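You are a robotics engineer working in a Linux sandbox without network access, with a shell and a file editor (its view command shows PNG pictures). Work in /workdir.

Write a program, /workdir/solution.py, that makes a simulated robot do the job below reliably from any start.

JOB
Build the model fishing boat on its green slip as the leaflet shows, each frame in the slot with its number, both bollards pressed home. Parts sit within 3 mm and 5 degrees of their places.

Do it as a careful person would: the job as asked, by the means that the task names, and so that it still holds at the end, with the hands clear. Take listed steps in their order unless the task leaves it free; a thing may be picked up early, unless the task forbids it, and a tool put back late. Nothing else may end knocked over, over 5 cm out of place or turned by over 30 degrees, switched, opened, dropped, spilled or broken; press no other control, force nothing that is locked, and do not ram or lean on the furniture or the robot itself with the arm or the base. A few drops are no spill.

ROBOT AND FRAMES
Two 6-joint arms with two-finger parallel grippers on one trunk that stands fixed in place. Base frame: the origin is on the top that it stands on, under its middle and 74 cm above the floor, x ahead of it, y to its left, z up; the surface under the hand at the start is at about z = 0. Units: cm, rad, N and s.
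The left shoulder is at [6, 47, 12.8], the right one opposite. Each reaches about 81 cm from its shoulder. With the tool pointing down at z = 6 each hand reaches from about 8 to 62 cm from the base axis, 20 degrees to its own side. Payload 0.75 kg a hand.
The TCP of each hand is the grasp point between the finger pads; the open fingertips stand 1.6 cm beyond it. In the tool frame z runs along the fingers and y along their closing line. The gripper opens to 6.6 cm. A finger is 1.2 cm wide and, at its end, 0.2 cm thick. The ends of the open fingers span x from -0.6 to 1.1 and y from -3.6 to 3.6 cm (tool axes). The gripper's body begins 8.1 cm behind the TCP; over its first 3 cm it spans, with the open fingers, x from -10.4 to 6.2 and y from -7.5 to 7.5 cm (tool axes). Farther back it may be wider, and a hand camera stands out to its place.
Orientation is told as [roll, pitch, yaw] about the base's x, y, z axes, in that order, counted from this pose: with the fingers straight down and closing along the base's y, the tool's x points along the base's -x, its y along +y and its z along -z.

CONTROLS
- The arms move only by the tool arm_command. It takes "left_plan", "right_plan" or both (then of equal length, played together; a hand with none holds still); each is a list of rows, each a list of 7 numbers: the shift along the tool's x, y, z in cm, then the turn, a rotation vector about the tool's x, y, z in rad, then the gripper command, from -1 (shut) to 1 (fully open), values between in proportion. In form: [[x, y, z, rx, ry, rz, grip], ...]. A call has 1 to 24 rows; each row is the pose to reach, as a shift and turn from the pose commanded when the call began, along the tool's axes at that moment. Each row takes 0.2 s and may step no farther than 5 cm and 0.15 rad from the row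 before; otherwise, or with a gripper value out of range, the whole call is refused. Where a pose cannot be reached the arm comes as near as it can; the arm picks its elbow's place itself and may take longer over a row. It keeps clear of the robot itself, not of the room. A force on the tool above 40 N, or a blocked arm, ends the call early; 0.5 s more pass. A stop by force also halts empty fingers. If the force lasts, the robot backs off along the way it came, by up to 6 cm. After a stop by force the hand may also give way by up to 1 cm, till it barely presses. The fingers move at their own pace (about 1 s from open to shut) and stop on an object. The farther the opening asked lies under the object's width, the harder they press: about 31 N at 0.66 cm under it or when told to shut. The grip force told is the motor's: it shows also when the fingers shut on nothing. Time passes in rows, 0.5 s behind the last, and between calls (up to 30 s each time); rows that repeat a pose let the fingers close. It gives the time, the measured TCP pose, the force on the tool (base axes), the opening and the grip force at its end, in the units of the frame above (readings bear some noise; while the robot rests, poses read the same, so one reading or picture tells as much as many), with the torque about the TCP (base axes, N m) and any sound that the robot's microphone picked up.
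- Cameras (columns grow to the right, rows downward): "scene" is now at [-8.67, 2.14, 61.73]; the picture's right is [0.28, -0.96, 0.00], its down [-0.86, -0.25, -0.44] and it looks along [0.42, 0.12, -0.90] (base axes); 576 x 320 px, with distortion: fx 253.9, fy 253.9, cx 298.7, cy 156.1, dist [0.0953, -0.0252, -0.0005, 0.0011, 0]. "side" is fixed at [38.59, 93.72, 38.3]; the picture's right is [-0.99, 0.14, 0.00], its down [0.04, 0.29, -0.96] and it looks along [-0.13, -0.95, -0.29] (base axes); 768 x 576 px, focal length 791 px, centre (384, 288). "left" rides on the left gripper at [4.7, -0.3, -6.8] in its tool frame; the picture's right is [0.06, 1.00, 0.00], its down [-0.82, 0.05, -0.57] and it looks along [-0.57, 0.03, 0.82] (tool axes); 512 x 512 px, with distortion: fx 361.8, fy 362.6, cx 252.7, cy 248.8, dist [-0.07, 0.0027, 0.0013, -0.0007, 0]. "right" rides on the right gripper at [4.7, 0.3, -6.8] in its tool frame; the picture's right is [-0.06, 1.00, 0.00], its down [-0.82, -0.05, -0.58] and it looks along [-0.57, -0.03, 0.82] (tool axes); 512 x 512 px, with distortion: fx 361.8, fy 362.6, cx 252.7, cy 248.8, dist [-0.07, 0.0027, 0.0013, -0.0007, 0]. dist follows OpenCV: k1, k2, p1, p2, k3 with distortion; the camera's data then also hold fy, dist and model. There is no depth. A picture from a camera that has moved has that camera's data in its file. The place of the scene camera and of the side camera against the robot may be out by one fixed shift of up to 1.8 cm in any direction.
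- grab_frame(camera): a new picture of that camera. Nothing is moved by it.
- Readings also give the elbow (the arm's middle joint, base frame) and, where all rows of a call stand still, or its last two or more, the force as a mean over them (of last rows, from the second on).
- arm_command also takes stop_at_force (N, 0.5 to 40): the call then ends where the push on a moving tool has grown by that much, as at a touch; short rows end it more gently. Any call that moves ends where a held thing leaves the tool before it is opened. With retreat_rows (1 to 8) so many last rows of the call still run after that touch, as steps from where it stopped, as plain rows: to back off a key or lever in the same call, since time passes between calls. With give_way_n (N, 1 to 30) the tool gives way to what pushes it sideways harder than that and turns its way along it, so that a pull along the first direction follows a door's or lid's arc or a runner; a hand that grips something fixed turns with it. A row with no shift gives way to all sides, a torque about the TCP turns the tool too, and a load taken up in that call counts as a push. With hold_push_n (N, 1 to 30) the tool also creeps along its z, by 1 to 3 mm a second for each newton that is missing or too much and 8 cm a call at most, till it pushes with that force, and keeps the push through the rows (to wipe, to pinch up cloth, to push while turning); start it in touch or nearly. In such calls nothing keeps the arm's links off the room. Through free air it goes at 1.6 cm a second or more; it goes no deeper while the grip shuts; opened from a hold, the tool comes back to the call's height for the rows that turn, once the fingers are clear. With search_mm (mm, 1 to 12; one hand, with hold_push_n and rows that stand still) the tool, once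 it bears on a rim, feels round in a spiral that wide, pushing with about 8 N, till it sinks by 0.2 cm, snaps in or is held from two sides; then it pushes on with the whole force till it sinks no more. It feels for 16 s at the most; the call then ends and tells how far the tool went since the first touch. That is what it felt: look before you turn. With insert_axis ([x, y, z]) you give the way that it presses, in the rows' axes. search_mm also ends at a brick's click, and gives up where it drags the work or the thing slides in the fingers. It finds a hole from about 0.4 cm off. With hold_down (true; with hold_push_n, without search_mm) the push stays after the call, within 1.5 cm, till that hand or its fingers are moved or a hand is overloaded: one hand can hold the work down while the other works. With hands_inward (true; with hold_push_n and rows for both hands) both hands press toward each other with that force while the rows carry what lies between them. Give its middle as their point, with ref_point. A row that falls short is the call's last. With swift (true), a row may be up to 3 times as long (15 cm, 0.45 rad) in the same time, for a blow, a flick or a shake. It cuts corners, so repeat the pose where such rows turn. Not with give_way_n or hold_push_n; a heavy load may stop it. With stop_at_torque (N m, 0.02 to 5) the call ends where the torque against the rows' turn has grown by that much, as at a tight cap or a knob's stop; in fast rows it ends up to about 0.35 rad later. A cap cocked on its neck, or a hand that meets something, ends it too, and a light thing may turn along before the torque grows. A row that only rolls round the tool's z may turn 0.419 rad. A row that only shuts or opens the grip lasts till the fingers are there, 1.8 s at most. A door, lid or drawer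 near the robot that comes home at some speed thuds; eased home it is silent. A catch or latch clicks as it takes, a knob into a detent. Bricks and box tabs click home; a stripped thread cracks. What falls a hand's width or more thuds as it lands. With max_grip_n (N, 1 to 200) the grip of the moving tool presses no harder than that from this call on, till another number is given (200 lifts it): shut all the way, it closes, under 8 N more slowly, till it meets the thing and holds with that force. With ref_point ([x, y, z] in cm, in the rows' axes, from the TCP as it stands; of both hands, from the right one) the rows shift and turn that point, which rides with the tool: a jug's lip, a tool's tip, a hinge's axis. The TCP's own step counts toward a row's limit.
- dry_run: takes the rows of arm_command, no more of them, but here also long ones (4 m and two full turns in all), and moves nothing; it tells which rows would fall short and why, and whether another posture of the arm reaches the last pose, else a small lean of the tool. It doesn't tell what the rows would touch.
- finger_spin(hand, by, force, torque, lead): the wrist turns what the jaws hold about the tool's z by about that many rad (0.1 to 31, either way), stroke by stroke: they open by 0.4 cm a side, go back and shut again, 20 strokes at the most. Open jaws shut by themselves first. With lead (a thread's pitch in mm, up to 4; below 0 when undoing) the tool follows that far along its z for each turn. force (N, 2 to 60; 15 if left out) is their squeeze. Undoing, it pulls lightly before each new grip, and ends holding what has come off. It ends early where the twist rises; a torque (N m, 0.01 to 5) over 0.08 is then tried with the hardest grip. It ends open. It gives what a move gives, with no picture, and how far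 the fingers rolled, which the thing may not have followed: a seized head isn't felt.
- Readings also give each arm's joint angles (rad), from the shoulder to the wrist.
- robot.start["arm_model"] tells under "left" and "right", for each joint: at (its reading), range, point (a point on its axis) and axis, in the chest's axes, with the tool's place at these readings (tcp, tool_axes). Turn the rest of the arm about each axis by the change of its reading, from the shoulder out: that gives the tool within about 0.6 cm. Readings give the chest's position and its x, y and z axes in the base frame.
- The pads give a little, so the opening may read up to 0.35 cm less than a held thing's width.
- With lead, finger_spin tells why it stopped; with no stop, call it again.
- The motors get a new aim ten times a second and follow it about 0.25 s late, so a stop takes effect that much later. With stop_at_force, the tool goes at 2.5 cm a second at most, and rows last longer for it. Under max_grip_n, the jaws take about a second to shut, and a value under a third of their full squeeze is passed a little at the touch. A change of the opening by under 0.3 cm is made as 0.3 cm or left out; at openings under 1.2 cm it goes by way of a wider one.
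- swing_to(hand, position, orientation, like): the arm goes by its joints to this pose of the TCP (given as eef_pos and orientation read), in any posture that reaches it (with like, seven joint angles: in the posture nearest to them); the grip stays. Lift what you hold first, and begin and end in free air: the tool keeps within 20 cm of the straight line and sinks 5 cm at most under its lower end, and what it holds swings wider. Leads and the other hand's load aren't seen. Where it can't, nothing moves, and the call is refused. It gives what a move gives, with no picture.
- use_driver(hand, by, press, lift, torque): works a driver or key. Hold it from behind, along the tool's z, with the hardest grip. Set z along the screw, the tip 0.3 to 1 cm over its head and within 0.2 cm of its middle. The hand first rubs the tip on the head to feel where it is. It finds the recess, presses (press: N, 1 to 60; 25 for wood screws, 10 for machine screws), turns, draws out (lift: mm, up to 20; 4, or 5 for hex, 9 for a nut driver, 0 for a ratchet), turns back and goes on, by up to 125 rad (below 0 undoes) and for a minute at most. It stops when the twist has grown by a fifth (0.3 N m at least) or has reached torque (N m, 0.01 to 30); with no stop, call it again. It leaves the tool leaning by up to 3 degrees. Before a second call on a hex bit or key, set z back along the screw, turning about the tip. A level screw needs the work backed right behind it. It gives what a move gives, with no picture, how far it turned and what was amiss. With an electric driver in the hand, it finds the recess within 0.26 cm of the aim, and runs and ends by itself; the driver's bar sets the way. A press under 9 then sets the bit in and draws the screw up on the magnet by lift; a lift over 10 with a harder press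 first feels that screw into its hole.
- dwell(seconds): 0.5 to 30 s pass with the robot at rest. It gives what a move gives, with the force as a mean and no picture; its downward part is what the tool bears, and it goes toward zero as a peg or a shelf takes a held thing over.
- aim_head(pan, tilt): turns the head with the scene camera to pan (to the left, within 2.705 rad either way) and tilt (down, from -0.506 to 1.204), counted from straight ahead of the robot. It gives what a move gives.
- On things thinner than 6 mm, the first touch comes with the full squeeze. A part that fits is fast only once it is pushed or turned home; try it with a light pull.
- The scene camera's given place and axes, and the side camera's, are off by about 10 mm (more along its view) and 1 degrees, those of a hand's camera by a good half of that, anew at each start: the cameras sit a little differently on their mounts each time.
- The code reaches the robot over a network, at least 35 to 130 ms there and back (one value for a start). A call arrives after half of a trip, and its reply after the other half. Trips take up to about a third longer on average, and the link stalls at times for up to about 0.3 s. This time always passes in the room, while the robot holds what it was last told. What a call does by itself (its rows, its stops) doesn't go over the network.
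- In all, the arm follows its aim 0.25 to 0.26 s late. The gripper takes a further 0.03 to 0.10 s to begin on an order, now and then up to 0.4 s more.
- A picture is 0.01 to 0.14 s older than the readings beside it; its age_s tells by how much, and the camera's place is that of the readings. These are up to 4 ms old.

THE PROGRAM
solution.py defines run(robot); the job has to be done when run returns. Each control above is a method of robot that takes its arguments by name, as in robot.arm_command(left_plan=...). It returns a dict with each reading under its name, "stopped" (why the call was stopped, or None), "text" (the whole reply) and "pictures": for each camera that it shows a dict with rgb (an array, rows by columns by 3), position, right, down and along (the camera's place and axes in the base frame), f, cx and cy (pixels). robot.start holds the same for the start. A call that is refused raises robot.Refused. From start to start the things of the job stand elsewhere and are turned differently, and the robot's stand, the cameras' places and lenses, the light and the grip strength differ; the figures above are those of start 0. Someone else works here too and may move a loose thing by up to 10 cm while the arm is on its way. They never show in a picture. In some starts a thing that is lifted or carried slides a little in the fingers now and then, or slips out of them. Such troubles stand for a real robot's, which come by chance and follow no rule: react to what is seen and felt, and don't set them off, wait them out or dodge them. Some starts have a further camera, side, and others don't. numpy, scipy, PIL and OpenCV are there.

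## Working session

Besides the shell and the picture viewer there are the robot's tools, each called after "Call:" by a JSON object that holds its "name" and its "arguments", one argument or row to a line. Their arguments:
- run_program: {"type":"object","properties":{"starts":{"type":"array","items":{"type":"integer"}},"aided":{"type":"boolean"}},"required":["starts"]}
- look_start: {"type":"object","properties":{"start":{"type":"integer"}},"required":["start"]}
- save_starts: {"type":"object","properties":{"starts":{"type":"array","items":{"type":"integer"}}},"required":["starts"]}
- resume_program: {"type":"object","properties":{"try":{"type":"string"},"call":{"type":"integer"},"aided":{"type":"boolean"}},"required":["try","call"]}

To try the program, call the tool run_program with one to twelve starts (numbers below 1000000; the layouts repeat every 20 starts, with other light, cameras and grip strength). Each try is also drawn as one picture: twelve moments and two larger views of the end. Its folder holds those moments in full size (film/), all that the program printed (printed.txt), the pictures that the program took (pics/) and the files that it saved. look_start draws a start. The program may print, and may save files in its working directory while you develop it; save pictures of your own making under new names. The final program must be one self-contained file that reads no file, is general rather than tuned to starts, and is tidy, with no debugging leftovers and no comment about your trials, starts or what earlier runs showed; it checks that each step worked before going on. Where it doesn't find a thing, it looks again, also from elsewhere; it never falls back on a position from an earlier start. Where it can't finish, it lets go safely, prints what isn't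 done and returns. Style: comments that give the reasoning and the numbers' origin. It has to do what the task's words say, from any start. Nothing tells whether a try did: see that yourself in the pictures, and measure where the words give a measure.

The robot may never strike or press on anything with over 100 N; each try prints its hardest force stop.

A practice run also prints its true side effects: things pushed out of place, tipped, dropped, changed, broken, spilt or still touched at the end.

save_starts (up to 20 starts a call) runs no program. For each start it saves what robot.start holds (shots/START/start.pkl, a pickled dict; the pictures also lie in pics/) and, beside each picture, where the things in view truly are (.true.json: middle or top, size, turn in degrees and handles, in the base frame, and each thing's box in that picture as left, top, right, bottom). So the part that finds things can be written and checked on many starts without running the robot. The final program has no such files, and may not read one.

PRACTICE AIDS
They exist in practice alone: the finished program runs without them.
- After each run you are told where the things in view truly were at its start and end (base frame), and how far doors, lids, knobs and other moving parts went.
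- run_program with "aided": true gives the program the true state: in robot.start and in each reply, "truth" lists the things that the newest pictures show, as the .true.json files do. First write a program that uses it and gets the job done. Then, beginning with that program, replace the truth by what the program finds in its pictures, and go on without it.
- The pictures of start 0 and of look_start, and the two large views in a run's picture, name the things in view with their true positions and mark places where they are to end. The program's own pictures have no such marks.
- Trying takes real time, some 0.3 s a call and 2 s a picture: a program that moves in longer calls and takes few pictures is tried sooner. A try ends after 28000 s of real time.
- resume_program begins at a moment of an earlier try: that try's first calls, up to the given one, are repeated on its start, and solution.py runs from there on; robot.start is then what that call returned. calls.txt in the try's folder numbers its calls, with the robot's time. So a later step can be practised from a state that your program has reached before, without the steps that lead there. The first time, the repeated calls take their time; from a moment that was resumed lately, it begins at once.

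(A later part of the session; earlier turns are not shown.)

```bash
cd /workdir && cat src/job.py
```

```text
from contextlib import suppress
from scout import *

# ---- The job ----

# From a part's middle to the farthest place where it meets its seat.
REACH = dict(keel=(0, 8.8, 0), frame=(0.5, 0, 0), stringer=(0, 8.8, 0), deck=(0, 16, 0), wheelhouse=(2, 2.6, 0),
             hatch=(1.6, 1.8, 0), roof=(2, 2.6, 0), funnel=(0, 0, 0), bollard=(0, 0, 0), mast=(0, 0, 0))
ON_TOP = ('hatch', 'funnel', 'roof', 'bollard 1', 'bollard 2', 'tall mast', 'short mast')
PINS = ('bollard', 'mast')
SHUT = 0.15                      # fingers that read less than this hold nothing; the thinnest part is 0.5 cm
PASSING, LAYING = 3.0, 9.0       # the costs of passing a part to the other hand, and of laying it down to take it anew


def ends(name):
    return np.outer((1, -1), REACH[kind(name)])


def whence(e):
    import traceback
    return [] if isinstance(e, Trouble) else ['BUG', ''.join(traceback.format_exception(e))]


def fmt(d):
    return '%s mm %s deg' % ((np.array(d[:3]) * 10).round(1), np.degrees(d[3:]).round(1))


class Builder(Scout):
    """Takes the parts and fits them, one hand working and the other watching."""

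    def __init__(self, robot):
        super().__init__(robot)
        self.taken, self.last = {}, {}       # each part's pose when it was picked up, and at the last mishap
        self.done, self.whim = [], 0

    @property
    def mishaps(self):
        """What may end a step. A picture in which nothing can be made out may do so by a numerical error."""
        return Trouble, self.robot.Refused, ArithmeticError, LookupError, ValueError, cv2.error

    def seat(self, name):
        """Where a part belongs, given where the part that carries it lies."""
        mate, place, _ = JOINTS[name]
        return self.belief.pose(mate) @ pose(place)

    def misfit(self, name):
        """How far a part is from its seat: the shift (cm) where it meets it, and its turn (degrees)."""
        offs = inv(self.seat(name)) @ self.belief.pose(name) @ turns(name)
        turn = np.linalg.norm(rotvec(offs), axis=1)
        off = offs[turn.argmin()]
        turn = np.arccos(min(off[2, 2], 1)) if is_round(name) else turn.min()
        shifts = apply(off, ends(name)) - ends(name)
        # A part cannot lie below its seat, so that is mostly an error of sight.
        shifts[:, 2] = np.maximum(shifts[:, 2], 0.4 * shifts[:, 2])
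        return np.linalg.norm(shifts, axis=1).max(), np.degrees(turn)

    def seated(self, name):
        """Whether a part is in its seat. The job allows 0.3 cm and 5 degrees, and sight may be 0.1 cm off.

        Nothing holds a stringer lengthwise, so it gets less; a bollard stands 0.13 cm proud till it is pressed."""
        if self.belief.holder.get(name, 'left') in HANDS:
            return False
        limits = dict(stringer=(0.17, 4), bollard=(0.3, 8)).get(kind(name), (0.2, 4))
        return all(np.less(self.misfit(name), limits))

    def fasten(self, name):
        """From now on a seated part is taken to be at its very place, but for the play of its joint (0.2 mm)."""
        b = self.belief
        mate, place, _ = JOINTS[name]
        now = inv(b.pose(mate)) @ b.pose(name)
        T = pose(place) @ min(turns(name), key=lambda turn: np.linalg.norm(rotvec(inv(turn) @ now)))
        if kind(name) == 'stringer':
            T[1, 3] = now[1, 3]
        b.fasten(name, mate, T, 0.015 if name in ('keel', 'deck', 'wheelhouse') else 0.003, 0.0007)
        b.jog(0.1 if name == 'keel' else 0.02)

    # Choosing hands and grasps

    def rise(self, name):
        """How far a part must go straight up to be clear of its seat."""
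        return EZ * (JOINTS[name][2][0] + 1.6)

    def lift(self, name):
        """How far a part must go straight up to be clear of what it lies in; a rack is at most 1.8 cm deep."""
        return EZ * max(3.5, self.rise(name)[2] * (self.misfit(name)[0] < 4))

    def costs(self, hand, name, places, G, widths, rise, least=0.1):
        """For each of these places of a part and each of these grasps, the cost of taking or leaving it so.

        After a mishap, chance is added, so that the next try differs."""
        tools = (np.array(places)[:, None] @ G).reshape(-1, 4, 4)
        cost = ease(self.belief, self.room(hand, [name], []), tools, np.tile(widths, len(places)), rise, least)
        return cost.reshape(len(places), len(G)) + self.belief.rng.uniform(0, self.whim, len(G))

    def seat_costs(self, hand, name, G, widths):
        """The cost of putting a part in its seat with each grasp, for each way round."""
        return self.costs(hand, name, self.seat(name) @ turns(name), G, widths, self.rise(name))

    def put_costs(self, name):
        """For each hand, the cost of putting a part in its seat with each of its grasps."""
        G, widths, _ = grasps(name)
        # For a round part, the grasps that differ only by a turn about its axis cost the same.
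        kinds, back = np.unique(twins(name) if is_round(name) else np.arange(len(G)), return_inverse=True)
        return {hand: self.seat_costs(hand, name, G[kinds], widths[kinds]).min(0)[back] for hand in HANDS}

    def passing(self, name, put, giver, width, least):
        """The cost of each grasp for a hand that takes a part from the other's grasp and puts it in its seat."""
        G, widths, extra = grasps(name)
        # A bollard has no room for two hands.
        cost = put + extra + (np.inf if kind(name) == 'bollard' else PASSING)
        k = np.isfinite(cost)
        cost[k] += crowding(giver, width, G[k], widths[k], least)
        return cost

    def plan(self, name):
        """The hand and grasp with which a part is best taken from where it lies."""
        G, widths, extra = grasps(name)
        put, place = self.put_costs(name), self.belief.pose(name)
        # A part that is hemmed in is taken with the fingers barely open; if need be, they brush what it lies against.
        for narrower, least in ((0, 0.1), (0.7, 0.1), (0.7, -0.12)):
            take = {hand: self.costs(hand, name, [place], G, widths - narrower, self.lift(name), least)[0] + extra
                    for hand in HANDS}
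            if np.isfinite(list(take.values())).any():
                break
        laying = LAYING * (2 - layable(name, np.isfinite(np.minimum(*put.values()))))
        totals = {hand: take[hand] + np.minimum(put[hand], laying) for hand in HANDS}
        if min(total.min() for total in totals.values()) > 6:
            for hand in HANDS:
                for k in np.argsort(take[hand])[:min(np.isfinite(take[hand]).sum(), 30)]:
                    # The grasp will turn out some millimetres off, so more room is asked for than is needed then.
                    onward = self.passing(name, put[other(hand)], G[k], widths[k], 1.0).min()
                    totals[hand][k] = min(totals[hand][k], take[hand][k] + onward)
        hand = min(totals, key=lambda hand: totals[hand].min())
        k = totals[hand].argmin()
        if not np.isfinite(totals[hand][k]):
            raise Trouble('neither hand can get at it')
        debug('plan', name, hand, totals[hand][k].round(2), 'put', put[hand][k].round(2), apply(G[k], TIP).round(1), G[k][:3, 2].round(2), G[k][:3, 0].round(2))
        return hand, G[k], widths[k]

    # Taking

    def expect(self, hand, name):
        support = self.look(hand)
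        if belied(support, name):
            raise Trouble('it is not where it was')
        share, count = support.get('boat', (1, 0))
        if share < 0.25 and count > 150:
            raise Trouble('the boat is not where it was')

    def take(self, hand, name, G, width):
        b, arm = self.belief, self.arms[hand]
        giver = b.holder[name] if b.holder[name] in HANDS else None
        tools = np.array([b.pose(name) @ G @ pose((0, 0, z)) for z in (-3, -1.5, 0)])
        room, lift = self.room(hand, [name], None if giver else []), self.lift(name)
        # The fingers open as wide as they can without coming nearer to other things than to the part.
        spares = np.array([2.6, 1.9, SPARE, 0.8, 0.5])
        gaps = np.array([min(room.clearance(b.solve(hand, tools), width + spare).min(), spare / 3, 0.4)
                         for spare in spares])
        opening = min(width + spares[np.argmax(gaps > gaps.max() - 0.05)], WIDEST)
        if not giver:
            self.rest(other(hand))
        arm.jaws(opening)
        self.travel(hand, b.solve(hand, tools[0]))
        self.expect(hand, name)
        arm.slide(b.pose(name) @ G @ pose((0, 0, -1.2)))
        self.expect(hand, name)
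        arm.correct(b.pose(name) @ G @ pose((0, 0, -1.2)))
        arm.slide(b.pose(name) @ G)
        arm.correct(b.pose(name) @ G)
        debug('at grasp', fmt(difference(b.pose(name) @ G, b.tool(hand))))
        before, self.taken[name] = b.holder[name], b.pose(name)
        b.hand_over(name, hand)
        arm.shut(25)
        debug('width', b.width[hand], arm.reply[hand + '_finger_force'])
        # The hatch is only 0.4 cm longer than wide, so it may turn out to lie a quarter turn from how it looked.
        if name == 'hatch' and 0.2 < abs(b.width[hand] + 0.1 - width) < 0.6:
            b.value[name] = b.value[name] @ QUARTER
            b.slip(name, 0.2)
        # The pads give, so the opening reads up to 0.35 cm less than the part's width.
        elif not max(width - 0.45, 0.2) < b.width[hand] < width + 0.25:
            b.hand_over(name, before)
            arm.jaws(opening)
            raise Trouble('the fingers did not shut on it')
        # The fingers bring the part to their middle.
        b.loosen(name, (0.05, 0.15, 0.05), (0.03, 0.02, 0.03), b.tool(hand) @ pose(TIP))
        if giver:
            self.arms[giver].jaws(b.width[giver] + SPARE)
            self.arms[giver].slide(b.tool(giver) @ pose((0, 0, -4)), 1.0)
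        else:
            arm.slide(pose(lift) @ b.tool(hand), 0.8)
        self.expect(hand, name)
        debug('in hand', fmt(difference(G, inv(b.value[name]))))

    def offer(self, hand, name, G):
        """Holds a part where the other hand can take it by the grasp G, if there is such a place."""
        b, rng = self.belief, self.belief.rng
        n = 6000
        places = np.tile(np.eye(4), (n, 1, 1))
        places[:, :3, :3] = Rot.random(n, random_state=rng).as_matrix()
        places[:, :3, 3] = rng.uniform((-3, -14, 18), (14, 14, 26), (n, 3))
        tools = {hand: places @ inv(b.value[name]), other(hand): places @ G}
        q = {h: b.solve(h, tools[h]) for h in HANDS}
        back = b.solve(other(hand), tools[other(hand)] @ BACK)
        cost = sum(0.3 / slack(x).clip(1e-3) + 0.15 * (x[:, 3] ** 2 + 0.3 * x[:, 5] ** 2) for x in (*q.values(), back))
        for k in np.argsort(cost)[:20]:
            mine = self.room(hand, partner=[]).clearance(q[hand][k:k + 1], b.width[hand], self.load(hand), 3)
            theirs = self.room(other(hand), [name], [q[hand][k]]).clearance(np.array([q[other(hand)][k], back[k]]), 2.0)
            if cost[k] < 15 and mine.min() > 2.9 and theirs.min() > 0.5:
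                self.rest(other(hand))
                self.travel(hand, q[hand][k])
                return True
        return False

    def pass_on(self, hand, name):
        """Passes a part to the other hand, if that can then put it in its seat."""
        b, taker = self.belief, other(hand)
        G, widths, _ = grasps(name)
        cost = self.passing(name, self.put_costs(name)[taker], inv(b.value[name]), b.width[hand], 0.7)
        for k in np.argsort(cost)[:4]:
            if cost[k] < 12 and self.offer(hand, name, G[k]):
                debug('pass', name, cost[k].round(2))
                self.take(taker, name, G[k], widths[k])
                return True
        return False

    def lay_down(self, hand):
        """Lays a held part on free ground, if possible so that a hand can take it from there to its seat."""
        b, arm, rng, n = self.belief, self.arms[hand], self.belief.rng, 4000
        name = b.held(hand)
        mesh, grip = MESHES[name], inv(b.value[name])
        # The last way to lay it is as it hangs from the fingers, though it may then fall over.
        ways = np.array([rest @ turn for rest in resting(name) for turn in turns(name)]
                        + [grounded(mesh, -grip[:3, 2])])
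        from_above = np.flatnonzero((ways @ grip)[:, 2, 2] < -0.6)
        sides = from_above // len(turns(name))
        chance = 1 / np.bincount(sides)[sides]
        way = rng.choice(from_above, n, p=chance / chance.sum())
        places = np.tile(np.eye(4), (n, 1, 1))
        places[:, :3, :3] = Rot.from_rotvec(rng.uniform(-np.pi, np.pi, (n, 1)) * EZ).as_matrix()
        places[:, :2, 3] = rng.uniform((-14, -30), (20, 30), (n, 2))
        places[:, 2, 3] = floor(places[:, :2, 3])
        places = places @ ways[way]
        points = apply(places, cloud(mesh, max(COARSE, mesh.radius / 6)))
        room = self.room(hand, partner=[])
        free = np.ptp(floor(points[..., :2]), axis=1) == 0
        free &= room.coarse.query(points + 2 * EZ, distance_upper_bound=2)[0].min(1) > 1.9
        free &= room.coarse.query(places[:, :3, 3] + 4 * EZ, distance_upper_bound=4)[0] > 3.5
        places, side = places[free][:400], way[free][:400] // len(turns(name))
        # Where the fingertips would meet the ground first, the part is let go a little above it.
        drops = np.array([0.05, 0.2, 0.4, 0.8])
        costs = np.array([self.costs(hand, name, pose((drop + 0.1) * EZ) @ places, grip[None],
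                                     np.array([b.width[hand]]), 3.5 * EZ)[:, 0] + 8 * drop for drop in drops])
        cost = costs.min(0) + 5 * (side == sides.max())
        # The best places for each side that it may lie on are compared by how the part can be taken from there.
        order = np.argsort(cost)[:np.isfinite(cost).sum()]
        best = np.concatenate([order[side[order] == k][:40] for k in range(sides.max() + 1)])
        if not len(best):
            raise Trouble('there is no place to lay it down')
        G, widths, extra = grasps(name)
        onward = np.full(len(best), LAYING)
        for taker, put in self.put_costs(name).items():
            k = np.isfinite(put)
            if k.any():
                take = self.costs(taker, name, places[best], G[k], widths[k], 3.5 * EZ)
                onward = np.minimum(onward, (take + (put + extra)[k]).min(1))
        k = best[(cost[best] + onward).argmin()]
        place, drop = places[k], drops[costs[:, k].argmin()]
        debug('lay', name, place[:3, 3].round(1), place[2, :3].round(2), (cost[best] + onward).min().round(2), drop)
        self.rest(other(hand))
        self.travel(hand, b.solve(hand, pose(3.5 * EZ) @ place @ grip))
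        for height in (1.2, drop):
            self.look(hand)
            arm.slide(pose(height * EZ) @ place @ inv(b.value[name]), 0.5)
        self.release(hand, name, 'board')

    # Putting

    def best_seat(self, hand, name):
        """The turn of its seat in which a held part is best put down, or None if this grasp cannot do it."""
        b = self.belief
< truncated lines 281-310 >
...ere, way))
            self.expect(eye, name)
            debug('  sway %.2f' % (10 * self.sway(name, b)))
            if self.sway(name, b) < 0.05:
                break

    def put(self, hand, name, turn):
        """Lowers a held part into its seat, rim by rim, under the eye of the other hand."""
        b, arm, eye = self.belief, self.arms[hand], other(hand)
        mate, _, rims = JOINTS[name]
        long, pin = max(REACH[kind(name)]) > 5, kind(name) in PINS
        near = 0.07 if long else 0.04 if pin else 0.05

        def place(height):
            return self.seat(name) @ turn @ pose((0, 0, height))

        def tool(height):
            return place(height) @ inv(b.value[name])

        def off(T):
            """How far the ends of the part are beside those of the pose T, and how high above them."""
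            d = apply(inv(T) @ b.pose(name), ends(name)) - ends(name)
            debug('      off', (d * 10).round(1).tolist(), arm.reply[hand + '_contact_force'], 'grip', fmt(difference(inv(grip), inv(b.value[name]))))
            return np.linalg.norm(d[:, :2], axis=1).max(), d[:, 2].max()

        def look(*cameras):
            for camera in cameras:
                self.expect(camera, name)

        def level():
            """How high the part is after a touch, which may have moved it in the fingers and the boat too."""
            b.loosen(name, 0.03, (0.01, 0.03 if pin else 0.01, 0.01), b.tool(hand) @ pose(TIP))
            b.jog(0.03)
            look(*(hand, eye) if pin else (eye,))
            aside, height = off(place(0))
            # A part that has sunk beside its seat counts as held up.
            return height if aside < 0.6 else max(height, rims[0])

        def sink(height):
            """Lowers the part to this height, or presses with about 1 N for each missing mm; tells where it has got."""
            depth = apply(inv(place(height)), b.pose(name)[:3, 3])[2]
            debug('      sink', round(depth, 2))
            if depth > (0.7 if long else 1.1):
                arm.slide(tool(height), 0.3, False)
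            else:
                arm.lower(b.pose(name)[:3, 3], max(depth, 0.1))
            return level()

        def hover(rim, aside):
            """The pose from which the shoulder alone takes the part squarely over the rim."""
            goal = aside @ place(rim - 0.1)
            return arm.arc(goal[:3, 3], 0.45) @ goal

        def enter(rim, aside):
            arm.slide(hover(rim, aside) @ inv(b.value[name]), 0.3)
            for _ in range(3):
                arm.align(apply(b.value[name], ends(name)), apply(hover(rim, aside), ends(name)), near)
                look(hand, eye)
                if off(hover(rim, aside))[0] < 1.5 * near:
                    break
            arm.take_up(b.pose(name)[:3, 3])
            height = sink(rim - 0.45)
            # The lead-ins are 0.2 cm deep. A part that has got into them is worth a little more force.
            if rim - 0.3 < height < rim - 0.1:
                height = sink(rim - 0.6)
            return height

        way = b.solve(hand, np.array([tool(rims[0] + 4.5), tool(rims[0] + 1.6), tool(0), tool(0) @ BACK]))
        way = way[int(slack(way[0]) < 0.1 or np.abs(way[0] - way[1]).max() > 0.5):]
        self.make_way(eye, name, way)
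        self.travel(hand, way[0])
        self.expect(hand, name)
        grip = b.value[name]
        arm.slide(tool(rims[0] + 1.6))
        self.watch(eye, name, way[-3:])
        height = np.inf
        for rim in rims:
            # If it is held up where it should fit, it is tried 0.7 mm to each side.
            for tries, aside in enumerate((np.zeros(3), np.zeros(3), EX, -EX, EY, -EY)):
                if height > rim - 0.3:
                    height = enter(rim, pose(0.07 * aside))
                # Feeling round takes 8 N: the long deck would turn in the fingers, a pin slide off its small socket.
                if height > rim - 0.3 and name != 'deck' and not pin:
                    arm.feel()
                    b.jog(0.1)
                    height = level()
                if height <= rim - 0.3:
                    break
                arm.slide(pose(1.4 * EZ) @ b.tool(hand), 0.3, False)
                # The view may be what misleads, so a new one is taken now and then.
                if tries % 2 == 0:
                    self.watch(eye, name, way[-3:])
                look(hand, eye)
                if np.linalg.norm(rotvec(inv(grip) @ b.value[name])[:2 if is_round(name) else 3]) > 0.12:
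                    raise Trouble('it has turned in the fingers')
            else:
                raise Trouble('it does not go in')
        for depth in (0.1,) if kind(name) == 'bollard' else (0.3, 0.7):
            height = sink(-depth)
            if height < 0.25:
                break
        # Lifting a part that is deep in its seat might lift the boat too. Once let go, it drops the rest of the way.
        if height > max(0.25, rims[-1] - 0.6):
            raise Trouble('it does not go down')
        self.release(hand, name, mate)
        self.look(eye)
        self.look(hand)
        debug('seated', name, fmt(difference(self.seat(name) @ turn, b.pose(name))), b.doubt(name, mate).round(3))

    def release(self, hand, name, holder):
        b, arm = self.belief, self.arms[hand]
        # The arm first stops pushing, or it would spring forward as the fingers open.
        arm.slide(b.tool(hand), learn=False)
        b.hand_over(name, holder)
        arm.jaws(min(b.width[hand] + SPARE, WIDEST))
        b.loosen(name, 0.05, 0.015)
        arm.slide(b.tool(hand) @ BACK, 1.0)

    def press(self, name):
        """Presses a bollard home with the shut fingertips; the other hand guides them, and sees whether it has sunk."""
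        b = self.belief
        head = MESHES[name].V[:, 2].max() * EZ
        G = np.array([pose(head - R @ TIP, R) for R in (axes(-EZ, rot(EZ * angle) @ EY) for angle in AROUND)])
        costs = np.array([self.costs(hand, name, [self.seat(name)], G, np.zeros(len(G)), 3 * EZ)[0] for hand in HANDS])
        if not np.isfinite(costs.min()):
            raise Trouble('neither hand can press it')
        which, k = np.unravel_index(costs.argmin(), costs.shape)
        hand, eye, arm = HANDS[which], HANDS[1 - which], self.arms[HANDS[which]]

        def tool(height):
            return self.seat(name) @ pose(height * EZ) @ G[k]

        way = b.solve(hand, np.array([tool(3), tool(0)]))
        self.make_way(eye, name, way)
        arm.jaws(0)
        self.travel(hand, way[0])
        self.expect(hand, name)
        self.watch(eye, name, way)
        arm.slide(tool(0.6), 0.3)
        for _ in range(2):
            self.look(eye)
            arm.align(TIP[None], apply(self.seat(name), [head + 0.5 * EZ]), 0.07)
        top = apply(b.pose(name), head)
        arm.lower(top, apply(b.tool(hand), TIP)[2] - top[2])
        # A push fit takes up to 25 N, friction hides some more, and the arm stops at 40 N.
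        for _ in range(10):
            arm.push(top, 4)
            force = arm.reply[hand + '_contact_force']
            debug('      press', force, 'tip', ((apply(b.tool(hand), TIP) - top) * 10).round(1))
            if np.linalg.norm(apply(b.tool(hand), TIP) - top) > 1.0:
                raise Trouble('the fingertips have slid off it')
            if force[2] > 29 or np.linalg.norm(force) > 33:
                break
        arm.slide(tool(3), 0.5, False)
        b.loosen(name, (0.01, 0.01, 0.08), 0.01)
        b.jog(0.1)
        for camera in (eye, hand, eye):
            self.expect(camera, name)
        debug('      pressed', fmt(difference(self.seat(name), b.pose(name))))
        if apply(inv(self.seat(name)) @ b.pose(name), head / 2)[2] - head[2] / 2 > 0.08:
            raise Trouble('it does not go home')

    def fit(self, name):
        """Brings a part to its seat from wherever it is, in as many grasps as that takes."""
        b = self.belief
        for _ in range(8):
            if name not in b.holder:
                raise Trouble('it is nowhere to be seen')
            if self.seated(name):
                if kind(name) == 'bollard':
                    self.press(name)
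                return self.fasten(name)
            hand = b.holder[name] if b.holder[name] in HANDS else None
            turn = hand and self.best_seat(hand, name)
            if turn is not None:
                self.put(hand, name, turn)
            elif not hand:
                taker, G, width = self.plan(name)
                self.take(taker, name, G, width)
            elif not self.pass_on(hand, name):
                self.lay_down(hand)
                self.check(name)
        raise Trouble('no grasp leads to its place')

    # When things go wrong

    def back_off(self, hand):
        """Takes a hand out of a tight place: an empty one the way that it came in, a loaded one straight up."""
        b, arm = self.belief, self.arms[hand]
        name = b.held(hand)
        if not name and arm.grip == -1 and b.width[hand] > SHUT:
            arm.jaws(min(b.width[hand] + SPARE, WIDEST))
        if self.room(hand).clearance(b.angles(hand)[None], b.width[hand], self.load(hand), 1.5)[0] < 1.4:
            tool = b.tool(hand)
            for T in [pose(self.lift(name)) @ tool] if name else [tool @ BACK, pose(3 * EZ) @ tool]:
                with suppress(Trouble):
                    return arm.slide(T, 0.6, False)

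    def withdraw(self):
        """Brings both arms to rest, the empty ones first, and makes sure of what they were last told."""
        b = self.belief
        hands = sorted(HANDS, key=lambda hand: bool(b.held(hand)))
        for hand in hands:
            self.back_off(hand)
        for hand in hands + hands:
            with suppress(Trouble):
                self.rest(hand)
        for hand in hands:
            self.rest(hand)
            self.arms[hand].swing(REST)

    def check_grip(self, hand, name):
        """Finds out how a part lies in the fingers. If the hand's camera cannot tell, the part is laid down."""
        b = self.belief
        for scale in (0.3, 1.0, 2.0):
            before = b.copy()
            b.slip(name, scale)
            support = self.look(hand)
            pinch = np.linalg.norm(apply(b.value[name], cloud(MESHES[name], FINE)) - TIP, axis=1).min()
            if not belied(support, name) and pinch < b.width[hand] / 2 + 0.5:
                return
            b.become(before)
        self.lay_down(hand)
        self.check(name)

    def retrieve(self, name):
        """Finds a part that was lost; it may have dropped back to where it was taken from, or into its seat."""
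        middle = apply(self.last[name], MESHES[name].centre)
        for T in (self.taken.get(name, self.last[name]), self.seat(name)):
            if np.linalg.norm((apply(T, MESHES[name].centre) - middle)[:2]) < 10 and self.confirm(name, T, 0.8, awry):
                return
        self.hunt(name, middle)

    def recover(self, name):
        """After a step has failed: gets the arms into free air and finds out where the part is."""
        b = self.belief
        self.arms['left'].note(self.robot.dwell(seconds=1.5))
        if name in b.holder:
            self.last[name] = b.pose(name)
            if b.holder[name] in HANDS and b.width[b.holder[name]] < SHUT:
                print(f'The {name} has left the fingers.')
                b.forget(name)
        self.withdraw()
        self.check_boat()
        hand = b.holder.get(name)
        if hand in HANDS:
            self.check_grip(hand, name)
        elif hand:
            self.check(name)
        elif name in self.last:
            self.retrieve(name)
        else:
            self.hunt(name, BEYOND_BOW)

    def persist(self, name):
        """Fits a part, and tries again after each mishap; tells whether it is in its place."""
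        for attempt in range(9):
            self.whim = 0.5 * attempt
            try:
                if attempt:
                    self.recover(name)
                    if name not in self.belief.holder:
                        break
                self.fit(name)
                return True
            except self.mishaps as trouble:
                debug(*whence(trouble))
                print(f'{name}: {trouble}')
        self.stand_down()
        return False

    def insist(self, step):
        """Carries out a step of looking about, starting over from rest if an arm is stopped on its way."""
        for _ in range(4):
            try:
                return step()
            except self.mishaps as trouble:
                debug(*whence(trouble))
                print(f'Looking about: {trouble}')
                with suppress(*self.mishaps):
                    self.withdraw()
        raise Trouble('the hands cannot look about')

    def review(self):
        """Looks the finished boat over, in case a later move has disturbed one of the parts on top."""
        b, doubtful = self.belief, set()
        placed = [name for name in ON_TOP if name in self.done]
        b.fast -= set(placed)
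        for name in placed:
            b.loosen(name, 0.05, 0.015)
        for name in ('bollard 1', 'hatch', 'roof', 'bollard 2'):
            b.jog(0.05)
            support = self.inspect(name if name in placed else 'deck', distances=(20, 30), dips=(20, 60))
            doubtful |= {part for part in placed if belied(support, part)}
        for name in doubtful:
            self.check(name)
        debug('review', doubtful, {name: np.round(self.misfit(name), 2).tolist() for name in placed if name in b.holder})
        self.done = [name for name in self.done if name not in placed or self.seated(name)]

    def build(self):
        for step in (self.find_board, self.calibrate, self.survey):
            self.insist(step)
        for _ in range(3):
            for name in JOINTS:
                if name not in self.done and self.persist(name):
                    self.done.append(name)
                # Nothing can be built on a part that is missing.
                if name not in self.done and name not in ON_TOP:
                    break
            else:
                self.insist(self.review)
                if len(self.done) == len(JOINTS):
                    return

    def stand_down(self):
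        """Lays down whatever is still held, and takes both hands clear."""
        for hand in HANDS:
            with suppress(*self.mishaps):
                if self.belief.held(hand):
                    self.withdraw()
                    self.lay_down(hand)
        for _ in range(2):
            with suppress(*self.mishaps):
                return self.withdraw()


def run(robot):
    builder = Builder(robot)
    try:
        builder.build()
    except builder.mishaps as trouble:
        print(f'Cannot go on: {trouble}')
    builder.stand_down()
    left = [name for name in JOINTS if name not in builder.done]
    print('Not done: ' + ', '.join(left) if left else 'The boat is built.')
```

```bash
cd /workdir && cat src/find.py src/room.py
```

```text
from belief import *

# ---- Finding parts that may lie anywhere ----

CELL, SPAN, WAYS = 0.2, 24, 16        # the ground's grid (cm), its half width, and the number of edge directions
LEVEL = 0.5                           # edges are taken to lie at a multiple of this height
PLACES = np.stack(np.meshgrid(np.arange(-32, 40, 2.0), np.arange(-62, 63, 2.0), [0.5]), -1).reshape(-1, 3)
SHADE = np.float32([0.925, 0.985, 1.09])      # in the shade, blue falls off more than red
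QUARTER = pose(R=rot(EZ * np.pi / 2))
TALLEST = 8.0                         # no part that lies loose reaches this high


def kind(name):
    return name.rstrip(' 123456').split()[-1]


def is_round(name):
    return kind(name) in ('funnel', 'bollard', 'mast')


def floor(xy):
    """The height of the ground at these places: the table's, the board's or the slip's."""
    height = np.zeros(xy.shape[:-1])
    for middle, size, top in FLATS:
        height[(np.abs(xy - middle) < np.array(size) / 2).all(-1)] = top
    return height


def grounded(mesh, up):
    """The pose of a mesh that touches the ground at the origin with this direction of its own pointing up."""
    R = axes(up, EX if abs(up[1]) > 0.7 else EY).T
    return pose(-np.r_[(R @ mesh.centre)[:2], (mesh.V @ R[2]).min()], R)


def resting(name):
    """The poses in which a part can lie on level ground at the origin, but for a turn about the vertical."""
    ups = dict(keel=(EX, -EX), frame=(EY,), stringer=(EZ,), deck=(EZ, -EZ), wheelhouse=(EZ, -EZ, EX, EY),
               hatch=(EZ, -EZ), roof=(EZ, -EZ), funnel=(EZ, -EZ, EX), bollard=((1, 0, 0.1), -EZ), mast=(EX,))
    return [grounded(MESHES[name], up) for up in ups[kind(name)]]


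def awry(name):
    """The poses in which a dropped part may come to rest besides: on top of a rack, or leaning with any side up."""
    mesh, k = MESHES[name], np.arange(300)
    # The directions lie on a spiral, about 0.2 rad apart; a fit to the picture makes up the rest.
    tilt, turn = (np.arange(0, np.pi, 0.2), 0) if is_round(name) else (np.arccos(1 - k / 150), 2.4 * k)
    ups = np.column_stack([np.sin(tilt) * np.cos(turn), np.sin(tilt) * np.sin(turn), np.cos(tilt)])
    leaning = [grounded(mesh, up) for up in ups if up[0] >= 0 or name in ('keel', 'deck')]
    raised = [pose(1.2 * EZ) @ T for T in resting(name)]
    return resting(name) + raised + [T for T in leaning if apply(T, mesh.V)[:, 2].max() < TALLEST]


def like_paint(logs, paint):
    """How much (0 to 1) log colours look like a paint in more or less light.

    Tints hold to about 0.04, except that gloss washes a strong colour out toward the lamp's white."""
    own = LOG_COLOUR[paint] - LOG_COLOUR[PAINT['white']]
    own = (own - (own @ THIRD)[..., None]).astype(np.float32)
    d = logs - LOG_COLOUR[paint].astype(np.float32)
    light = d @ THIRD
    tint = d - light[..., None] * SHADE
    tint = tint - own * ((tint * own).sum(-1) / ((own * own).sum(-1) + 0.1)).clip(-0.3, 0.1)[..., None]
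    return np.exp(-0.5 * ((tint * tint).sum(-1) / 0.08 ** 2 + (light / np.where(light > 0, 0.5, 1.2)) ** 2))


def faces(view):
    """The face that every fourth pixel of a view shows, or -1."""
    pixels = np.stack(np.meshgrid(*(np.arange(2, n, 4) for n in view.picture.size)), -1)
    return view.cast(view.picture.rays(pixels))[0][1].reshape(pixels.shape[:2])


class Colours:
    """A picture's log colours as they would be in standard light, taken from the board and the table in it."""

    def __init__(self, picture, view):
        face = faces(view)
        ground = [k for k, name in enumerate(view.names) if name in ('table', 'board', 'slip')]
        bare = np.isin(view.tri_owner[face], ground) & (face >= 0)
        level = bare & (view.up[face] > 0.9)
        excess = (picture.blurred(1)[2::4, 2::4] - LOG_COLOUR[view.paint[face]])[level]
        self.logs = picture.blurred(1) - np.float32(np.median(excess, 0) if len(excess) > 200 else -0.15)
        self.bare = cv2.resize(cv2.erode(np.uint8(bare), np.ones((2, 2))), picture.size.tolist())

    def share(self, view, name):
        """How much the pixels that should show a part have its colours."""
        k = view.names.index(name)
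        corners = view.picture.project(view.tris[view.tri_owner == k].reshape(-1, 3)).clip(0, view.picture.size - 1)
        pixels = np.stack(np.meshgrid(*np.linspace(corners.min(0), corners.max(0), 40).T), -1).astype(np.float32)
        face = view.cast(view.picture.rays(pixels))[0][1].reshape(40, 40)
        mine = (view.tri_owner[face] == k) & (face >= 0)
        paints = view.paint[face[mine]]
        like = like_paint(cv2.remap(self.logs, pixels, None, cv2.INTER_LINEAR)[mine], paints)
        # The board's edge looks much like a mast, but for the painted tip; so that counts as much as the whole.
        telling = like[paints != PAINT['spar']] if kind(name) == 'mast' else like
        return np.sqrt(like.mean() * telling.mean()) if len(telling) else 0


class Ground:
    """A picture laid flat on the ground, in which parts are sought by their colours and their outlines from above."""

    def __init__(self, belief, picture, hand, centre=None, span=SPAN):
        self.belief, self.picture, self.hand = belief, picture, hand
        self.camera = camera = belief.camera(hand)
        if centre is None:
            sight = camera[:3, :3] @ (0, -0.15, 1)
            centre = camera[:3, 3] - sight * camera[2, 3] / min(sight[2], -0.5)
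        self.xy = centre[:2] + np.stack(np.meshgrid(*[np.arange(-span, span, CELL)] * 2, indexing='ij'), -1)
        self.floor = floor(self.xy)
        self.colours = Colours(picture, View(picture, camera, belief.bodies(hand)))
        self.flats, self.maps = {}, {}

    def flat(self, level):
        """The cells' colours if they lie this high above the ground, their slopes, and which cells are in sight."""
        if level not in self.flats:
            Q = apply(inv(self.camera), np.dstack([self.xy, self.floor + level * LEVEL]))
            uv = self.picture.project(Q).astype(np.float32)
            logs = cv2.remap(self.colours.logs, uv, None, cv2.INTER_LINEAR)
            seen = cv2.erode(cv2.remap(self.colours.bare, uv, None, cv2.INTER_NEAREST), np.ones((3, 3))) > 0
            seen &= ((self.xy > PLACES[0, :2]) & (self.xy < PLACES[-1, :2])).all(-1)
            self.flats[level] = logs, 3 * np.array(np.gradient(cv2.GaussianBlur(logs, (0, 0), 0.8), axis=(0, 1))), seen
        return self.flats[level]

    def edges(self, level, way, expect):
        """How much each cell looks like an edge at this height, facing this way, with this step in colour."""
        if (level, way, expect) not in self.maps:
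            _, (dx, dy), seen = self.flat(level)
            c, s = np.float32([np.cos(way * 2 * np.pi / WAYS), np.sin(way * 2 * np.pi / WAYS)])
            want = np.float32(expect)
            across, along = likeness(c * dx + s * dy, want, False), np.abs((c * dy - s * dx) @ THIRD)
            score = (across / (across + along + 0.1 + 0.4 * np.linalg.norm(want))).astype(np.float32)
            self.maps[level, way, expect] = np.where(seen, score, np.float32(0.1))
        return self.maps[level, way, expect]

    def patches(self, level, paints):
        """How much more each cell looks like one of these paints than like bare wood."""
        if (level, paints) not in self.maps:
            logs, _, seen = self.flat(level)
            mine, wood = (np.max([like_paint(logs, p) for p in ps], 0)
                          for ps in (paints, (PAINT['table'], PAINT['board'])))
            self.maps[level, paints] = np.where(seen, mine / (mine + wood + 0.1), 0.1).astype(np.float32)
        return self.maps[level, paints]

    def outline(self, name, rest):
        """Points on a resting part's edges as seen from straight above, their directions and steps in colour."""
        mesh = MESHES[name]
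        view = View(self.picture, pose((0, 0, 20 + 2 * mesh.radius), rot(EX * np.pi)),
                    [(name, mesh, rest), ('ground', box_mesh((200, 200, 1), 'board'), pose((0, 0, -0.5)))])
        S = view.sample(2, owners=[0])
        contrast = np.linalg.norm(S['expect'], axis=1)
        S = pick(S, contrast > min(0.4 * contrast.max(), 0.1))
        S = pick(S, slice(None, None, len(S['P']) // 50 + 1))
        # An edge is the same from either side, so all are taken from light to dark.
        sense = np.where(S['expect'].sum(1) > 0, -1, 1)[:, None]
        normal = S['normal'] * sense
        return S['P'], np.arctan2(-normal[:, 1], normal[:, 0]), list(map(tuple, (S['expect'] * sense * 4).round() / 4))

    def mean(self, points, maps):
        """For each cell, the mean of the maps at these offsets from it."""
        n, pad = len(self.xy), int(np.abs(points[:, :2]).max() / CELL) + 2
        total = np.zeros((n + 2 * pad, n + 2 * pad), np.float32)
        for (i, j), one in zip(pad - np.round(points[:, :2] / CELL).astype(int), maps):
            total[i:i + n, j:j + n] += one
        return total[pad:-pad, pad:-pad] / len(points)

    def guesses(self, name, rests):
        """Where a part that lies in one of these ways fits best, best first: the score and the pose of each."""
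        found, mesh = [], MESHES[name]
        # Points inside a part show one of its paints from whichever side it is seen.
        inside = cloud(mesh, 0.3)
        inside = 0.85 * inside[::len(inside) // 30 + 1] + 0.15 * mesh.centre
        for rest in rests:
            if len(self.maps) > 900:
                self.maps = {}
            P, facing, expect = self.outline(name, rest)
            body = apply(rest, inside)
            up = mesh.N @ rest[2, :3]
            paints = tuple(np.unique(mesh.paint[up > (up.max() - 0.1 if name in ('roof', 'hatch') else -1)]))
            patches = [self.patches(level, paints) for level in np.round(body[:, 2] / LEVEL).astype(int)]
            upright = abs(rest[2, 2]) > 0.999
            whole = 2 * np.pi if not upright or name in ('keel', 'deck') else 0.01 if is_round(name) else np.pi
            levels = np.round(P[:, 2] / LEVEL).astype(int)
            best, turn = np.zeros(self.floor.shape), np.zeros(self.floor.shape)
            for yaw in np.arange(0, whole, min(1.5 * CELL / np.linalg.norm(P[:, :2], axis=1).max(), 0.2)):
                R = rot(EZ * yaw)
                ways = np.round((facing + yaw) * WAYS / (2 * np.pi)).astype(int) % WAYS
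                score = self.mean(P @ R.T, map(self.edges, levels, ways, expect)) * self.mean(body @ R.T, patches)
                turn[score > best] = yaw
                best = np.maximum(best, score)
            for _ in range(3):
                i, j = np.unravel_index(best.argmax(), best.shape)
                found.append((best[i, j], pose((*self.xy[i, j], self.floor[i, j]), rot(EZ * turn[i, j])) @ rest))
                best[max(i - 6, 0):i + 7, max(j - 6, 0):j + 7] = 0
        self.maps = {}
        return sorted(found, key=lambda guess: -guess[0])

    def find(self, name, ways, hints=()):
        """Places where the part seems to be, best first: the merit (0 to 1) and the pose of each.

        The best guesses and the hints are fitted to the picture, and judged by their edges and their colours."""
        guesses, fitted, found = self.guesses(name, ways(name)), [], []
        tries = [(T, 0.3) for score, T in guesses[:5] if score > max(0.07, 0.5 * guesses[0][0])]
        tries += list(hints)
        if name in ('hatch', 'roof', 'wheelhouse'):
            tries += [(T @ QUARTER, shift) for T, shift in tries[:1] + list(hints) if abs(T[2, 2]) > 0.7]
        for T, shift in tries:
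            twin = self.belief.copy()
            twin.place(name, T, (shift, shift, 0.3), (0.12, 0.12, 0.12))
            share, count = twin.fit(self.picture, self.hand).get(name, (0, 0))
            if count >= 8:
                merit = share * self.colours.share(twin.view(self.picture, self.hand), name)
                fitted.append((merit, twin.pose(name), twin.middle(name)))
                debug('     ', name, 'edge %.2f/%d merit %.2f' % (share, count, merit), T[2, :3].round(1), twin.middle(name).round(1))
        for merit, T, middle in sorted(fitted, key=lambda one: -one[0]):
            if all(np.linalg.norm(middle - apply(known, MESHES[name].centre)) > 1.2 or T[:3, 2] @ known[:3, 2] < 0.75
                   for _, known in found):
                found.append((merit, T))
        return found
from scipy.spatial import cKDTree
from find import *

# ---- Keeping clear ----
# The things in the room are clouds of points, the moving arm and its load are balls.

FINE, COARSE = 0.25, 0.9
LEVER = np.array([45, 45, 35, 15, 20, 10])           # about how far (cm) a radian of each joint moves the hand

# The arms stay within these bounds in x and y: 3 cm short of the two walls that the table stands against, short of
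# the things on the next bench, and not far behind the robot.
NEAREST, FARTHEST = np.array([-48, -66]), np.array([48, 74])
LEAFLET = Mesh().prism([(27.3, 0), (43, 29), (50, 0)], 1, -24, 24, 'unknown').done()       # at its nearest
# The robot halts a hand that comes within about 1 cm of a shoulder, so those count as 1.5 cm thicker than they are.
SHOULDER_GUARD = Mesh().turned(0, 0, [(9, 5), (9, 17)], 'unknown').done()


def finger_balls():
    """Balls (x, y, z, radius) that fill the finger on the tool's +y side, with the gripper shut."""
    corners = MESHES['finger +'].V[:-8].reshape(-1, 4, 3)[::-1]
    balls, z = [], 1.5
    while z > -7:
        back, front, inner, outer = (np.interp(z, corners[:, 0, 2], corners[:, k, axis])
                                     for k, axis in ((0, 0), (1, 0), (0, 1), (2, 1)))
        r = max((outer - inner) / 2, 0.1)
        balls += [(x, (inner + outer) / 2, z, 1.1 * r) for x in np.linspace(back + 0.8 * r, front - 0.8 * r, 4)]
        z -= max(1.4 * r, 0.3)
    return np.array(balls)


def arm_balls():
    """For each link, balls that fill its boxes, with 0.5 cm to spare because those are known only roughly."""
    balls = {}
    for link, middle, size, pitch in ARM_BOXES[:-1]:
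        count = np.round(np.array(size) / min(size)).astype(int)
        cells = (np.indices(count).reshape(3, -1).T + 0.5) / count - 0.5
        centres = apply(pose(middle, rot(EY * pitch)), cells * size)
        balls.setdefault(link, []).append(np.insert(centres, 3, 0.43 * np.linalg.norm(size / count) + 0.5, axis=1))
    return {link: np.concatenate(rows) for link, rows in balls.items()}


FINGER_BALLS, ARM_BALLS = finger_balls(), arm_balls()


def jaw_balls(opening):
    one = FINGER_BALLS + (0, opening / 2, 0, 0)
    return np.vstack([one, one * (1, -1, 1, 1)])


def gap(tree, centres, radii, cap):
    """The least gap, up to cap, between each of many sets of balls and a cloud, the table or the room's bounds."""
    d = tree.query(centres, eps=0.05, distance_upper_bound=cap + radii.max())[0]
    inside = np.minimum(centres[..., :2] - NEAREST, FARTHEST - centres[..., :2]).min(-1)
    return (np.minimum(np.minimum(d, inside), centres[..., 2]) - radii).min(-1).clip(max=cap)


def between(a, b, step=1.0):
    """Joint angles from a to b, so close that the hand moves about one step (cm) from each to the next."""
    return np.linspace(a, b, int(np.linalg.norm((b - a) * LEVER) / step) + 2)


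class Room:
    """What one arm has to keep clear of: the board, the given parts, the robot's stand and perhaps the other arm."""

    def __init__(self, belief, hand, parts, partner=()):
        """parts are pairs of a name and a pose, partner pairs of the other arm's joint angles and its opening."""
        self.hand, self.stand, self.rng = hand, belief.value['stand'], belief.rng
        small = [(MESHES['board'], np.eye(4))] + [(MESHES[name], T) for name, T in parts]
        large = [(LEAFLET, np.eye(4))] + [(MESHES[name], self.stand @ T) for name, T in STAND]
        large += [(SHOULDER_GUARD, self.stand @ T) for name, T in STAND if name == 'foot']
        for q, opening in partner:
            frames = self.stand @ np.array(links(other(hand), q))
            small += [(MESHES['finger ' + side], frames[6] @ pose((0, y * opening, 0)))
                      for side, y in zip('+-', (0.5, -0.5))]
            large += [(mesh, frames[link] @ T) for link, mesh, T in ARM_MESHES]
        self.fine, self.coarse = (
            cKDTree(np.concatenate([apply(T, cloud(mesh, spacing)) for mesh, T in small]
                                   + [apply(T, cloud(mesh, COARSE)) for mesh, T in large]), 32, False, False, False)
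            for spacing in (FINE, COARSE))

    def gaps(self, q, opening, load, cap, fine):
        """How far (cm, up to cap) each link, the fingers and the load are from everything, at each row of joint angles.

        load is a held part's name and its pose in the tool's frame."""
        frames = [self.stand @ T for T in links(self.hand, q)]
        gaps = [gap(self.coarse, apply(frames[link], balls[:, :3]), balls[:, 3], cap)
                for link, balls in ARM_BALLS.items()]
        # A wrist that is bent far brings the hand's body against the forearm, which is 3.5 cm in radius.
        outer = ARM_BALLS[6][np.hypot(*ARM_BALLS[6].T[:2]) > 5]
        body = apply(inv(frames[3]) @ frames[6], outer[:, :3])
        body[..., 2] = body[..., 2].clip(0)
        gaps.append(3 * (np.linalg.norm(body, axis=-1) - outer[:, 3] - 3.5).min(-1))
        pieces = [jaw_balls(opening)]
        if load:
            pieces.append(np.insert(apply(load[1], cloud(MESHES[load[0]], COARSE)), 3, 0.2, axis=1))
        todo = np.min(gaps, 0) > -1.5
        tree = self.fine if fine else self.coarse
        for balls in pieces:
            gaps.append(np.zeros(todo.shape))
            gaps[-1][todo] = gap(tree, apply(frames[6][todo], balls[:, :3]), balls[:, 3], cap)
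        return np.stack(gaps, -1)

    def clearance(self, q, opening, load=None, cap=0.8):
        return self.gaps(q, opening, load, cap, cap < 1).min(-1)

    def route(self, a, b, opening, load=None, margin=2.0):
        """Corners of a way from a to b in joint space, or None. Two trees grow from the ends till they meet.

        The moving arm trails and sags by about 1 cm, hence the margin. A piece of it that has less room at one end
        must gain room steadily on its way from there."""
        ends = np.array([a, b])
        tight = self.gaps(ends, opening, load, margin, True) - 0.2
        least_slack, gain = min(slack(ends).min(), 0.05) - 0.01, 0.2

        def free(p, q):
            """The points of the straight way from p toward q, up to the first that is too close."""
            way = between(p, q)
            gone = np.linalg.norm((way[:, None] - ends) * LEVER, axis=2, keepdims=True)
            need = (tight + gain * gone).min(1).clip(max=margin - 0.01)
            close = (self.gaps(way, opening, load, margin, True) < need).any(1)
            bad = np.flatnonzero(close | (slack(way) < least_slack))
            return (way[:max(bad[0] - 1, 1)], False) if len(bad) else (way, True)

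        if free(a, b)[1]:
            return [a, b]
        trees = [[[a]], [[b]]]
        for attempt in range(200):
            gain = np.interp(attempt, (30, 150), (0.2, 0.03))
            mine, theirs = trees[attempt % 2], trees[1 - attempt % 2]
            # Most obstacles are passed by going up and drawing the arm in, so the trees grow that way at first.
            T = fk(self.hand, ends[attempt % 2] + (ends[1 - attempt % 2] - ends[attempt % 2]) * self.rng.random() ** 4
                   * (attempt > 3))
            T[2, 3] += self.rng.uniform(4, 9 + attempt / 3)
            goal = ik(self.hand, T) + self.rng.standard_normal(6) * min(attempt / 100, 0.6)
            goal = goal.clip(LOWEST + 0.05, HIGHEST - 0.05)
            for tree in (mine, theirs):
                branch = min(tree, key=lambda way: np.linalg.norm((way[-1] - goal) * LEVER))
                way, through = free(branch[-1], goal)
                goal = way[-1]
                tree.append(branch + [goal])
            if through:
                corners = trees[0][-1] + trees[1][-1][-2::-1]
                for pull in (1, 0.5, 1, 0.5, 0.25):
                    for k in range(len(corners) - 2, 0, -1):
                        q = corners[k] + pull * ((corners[k - 1] + corners[k + 1]) / 2 - corners[k])
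                        if free(corners[k - 1], q)[1] and free(q, corners[k + 1])[1]:
                            corners[k:k + 1] = [q] * (pull < 1)
                return corners
        return None
```

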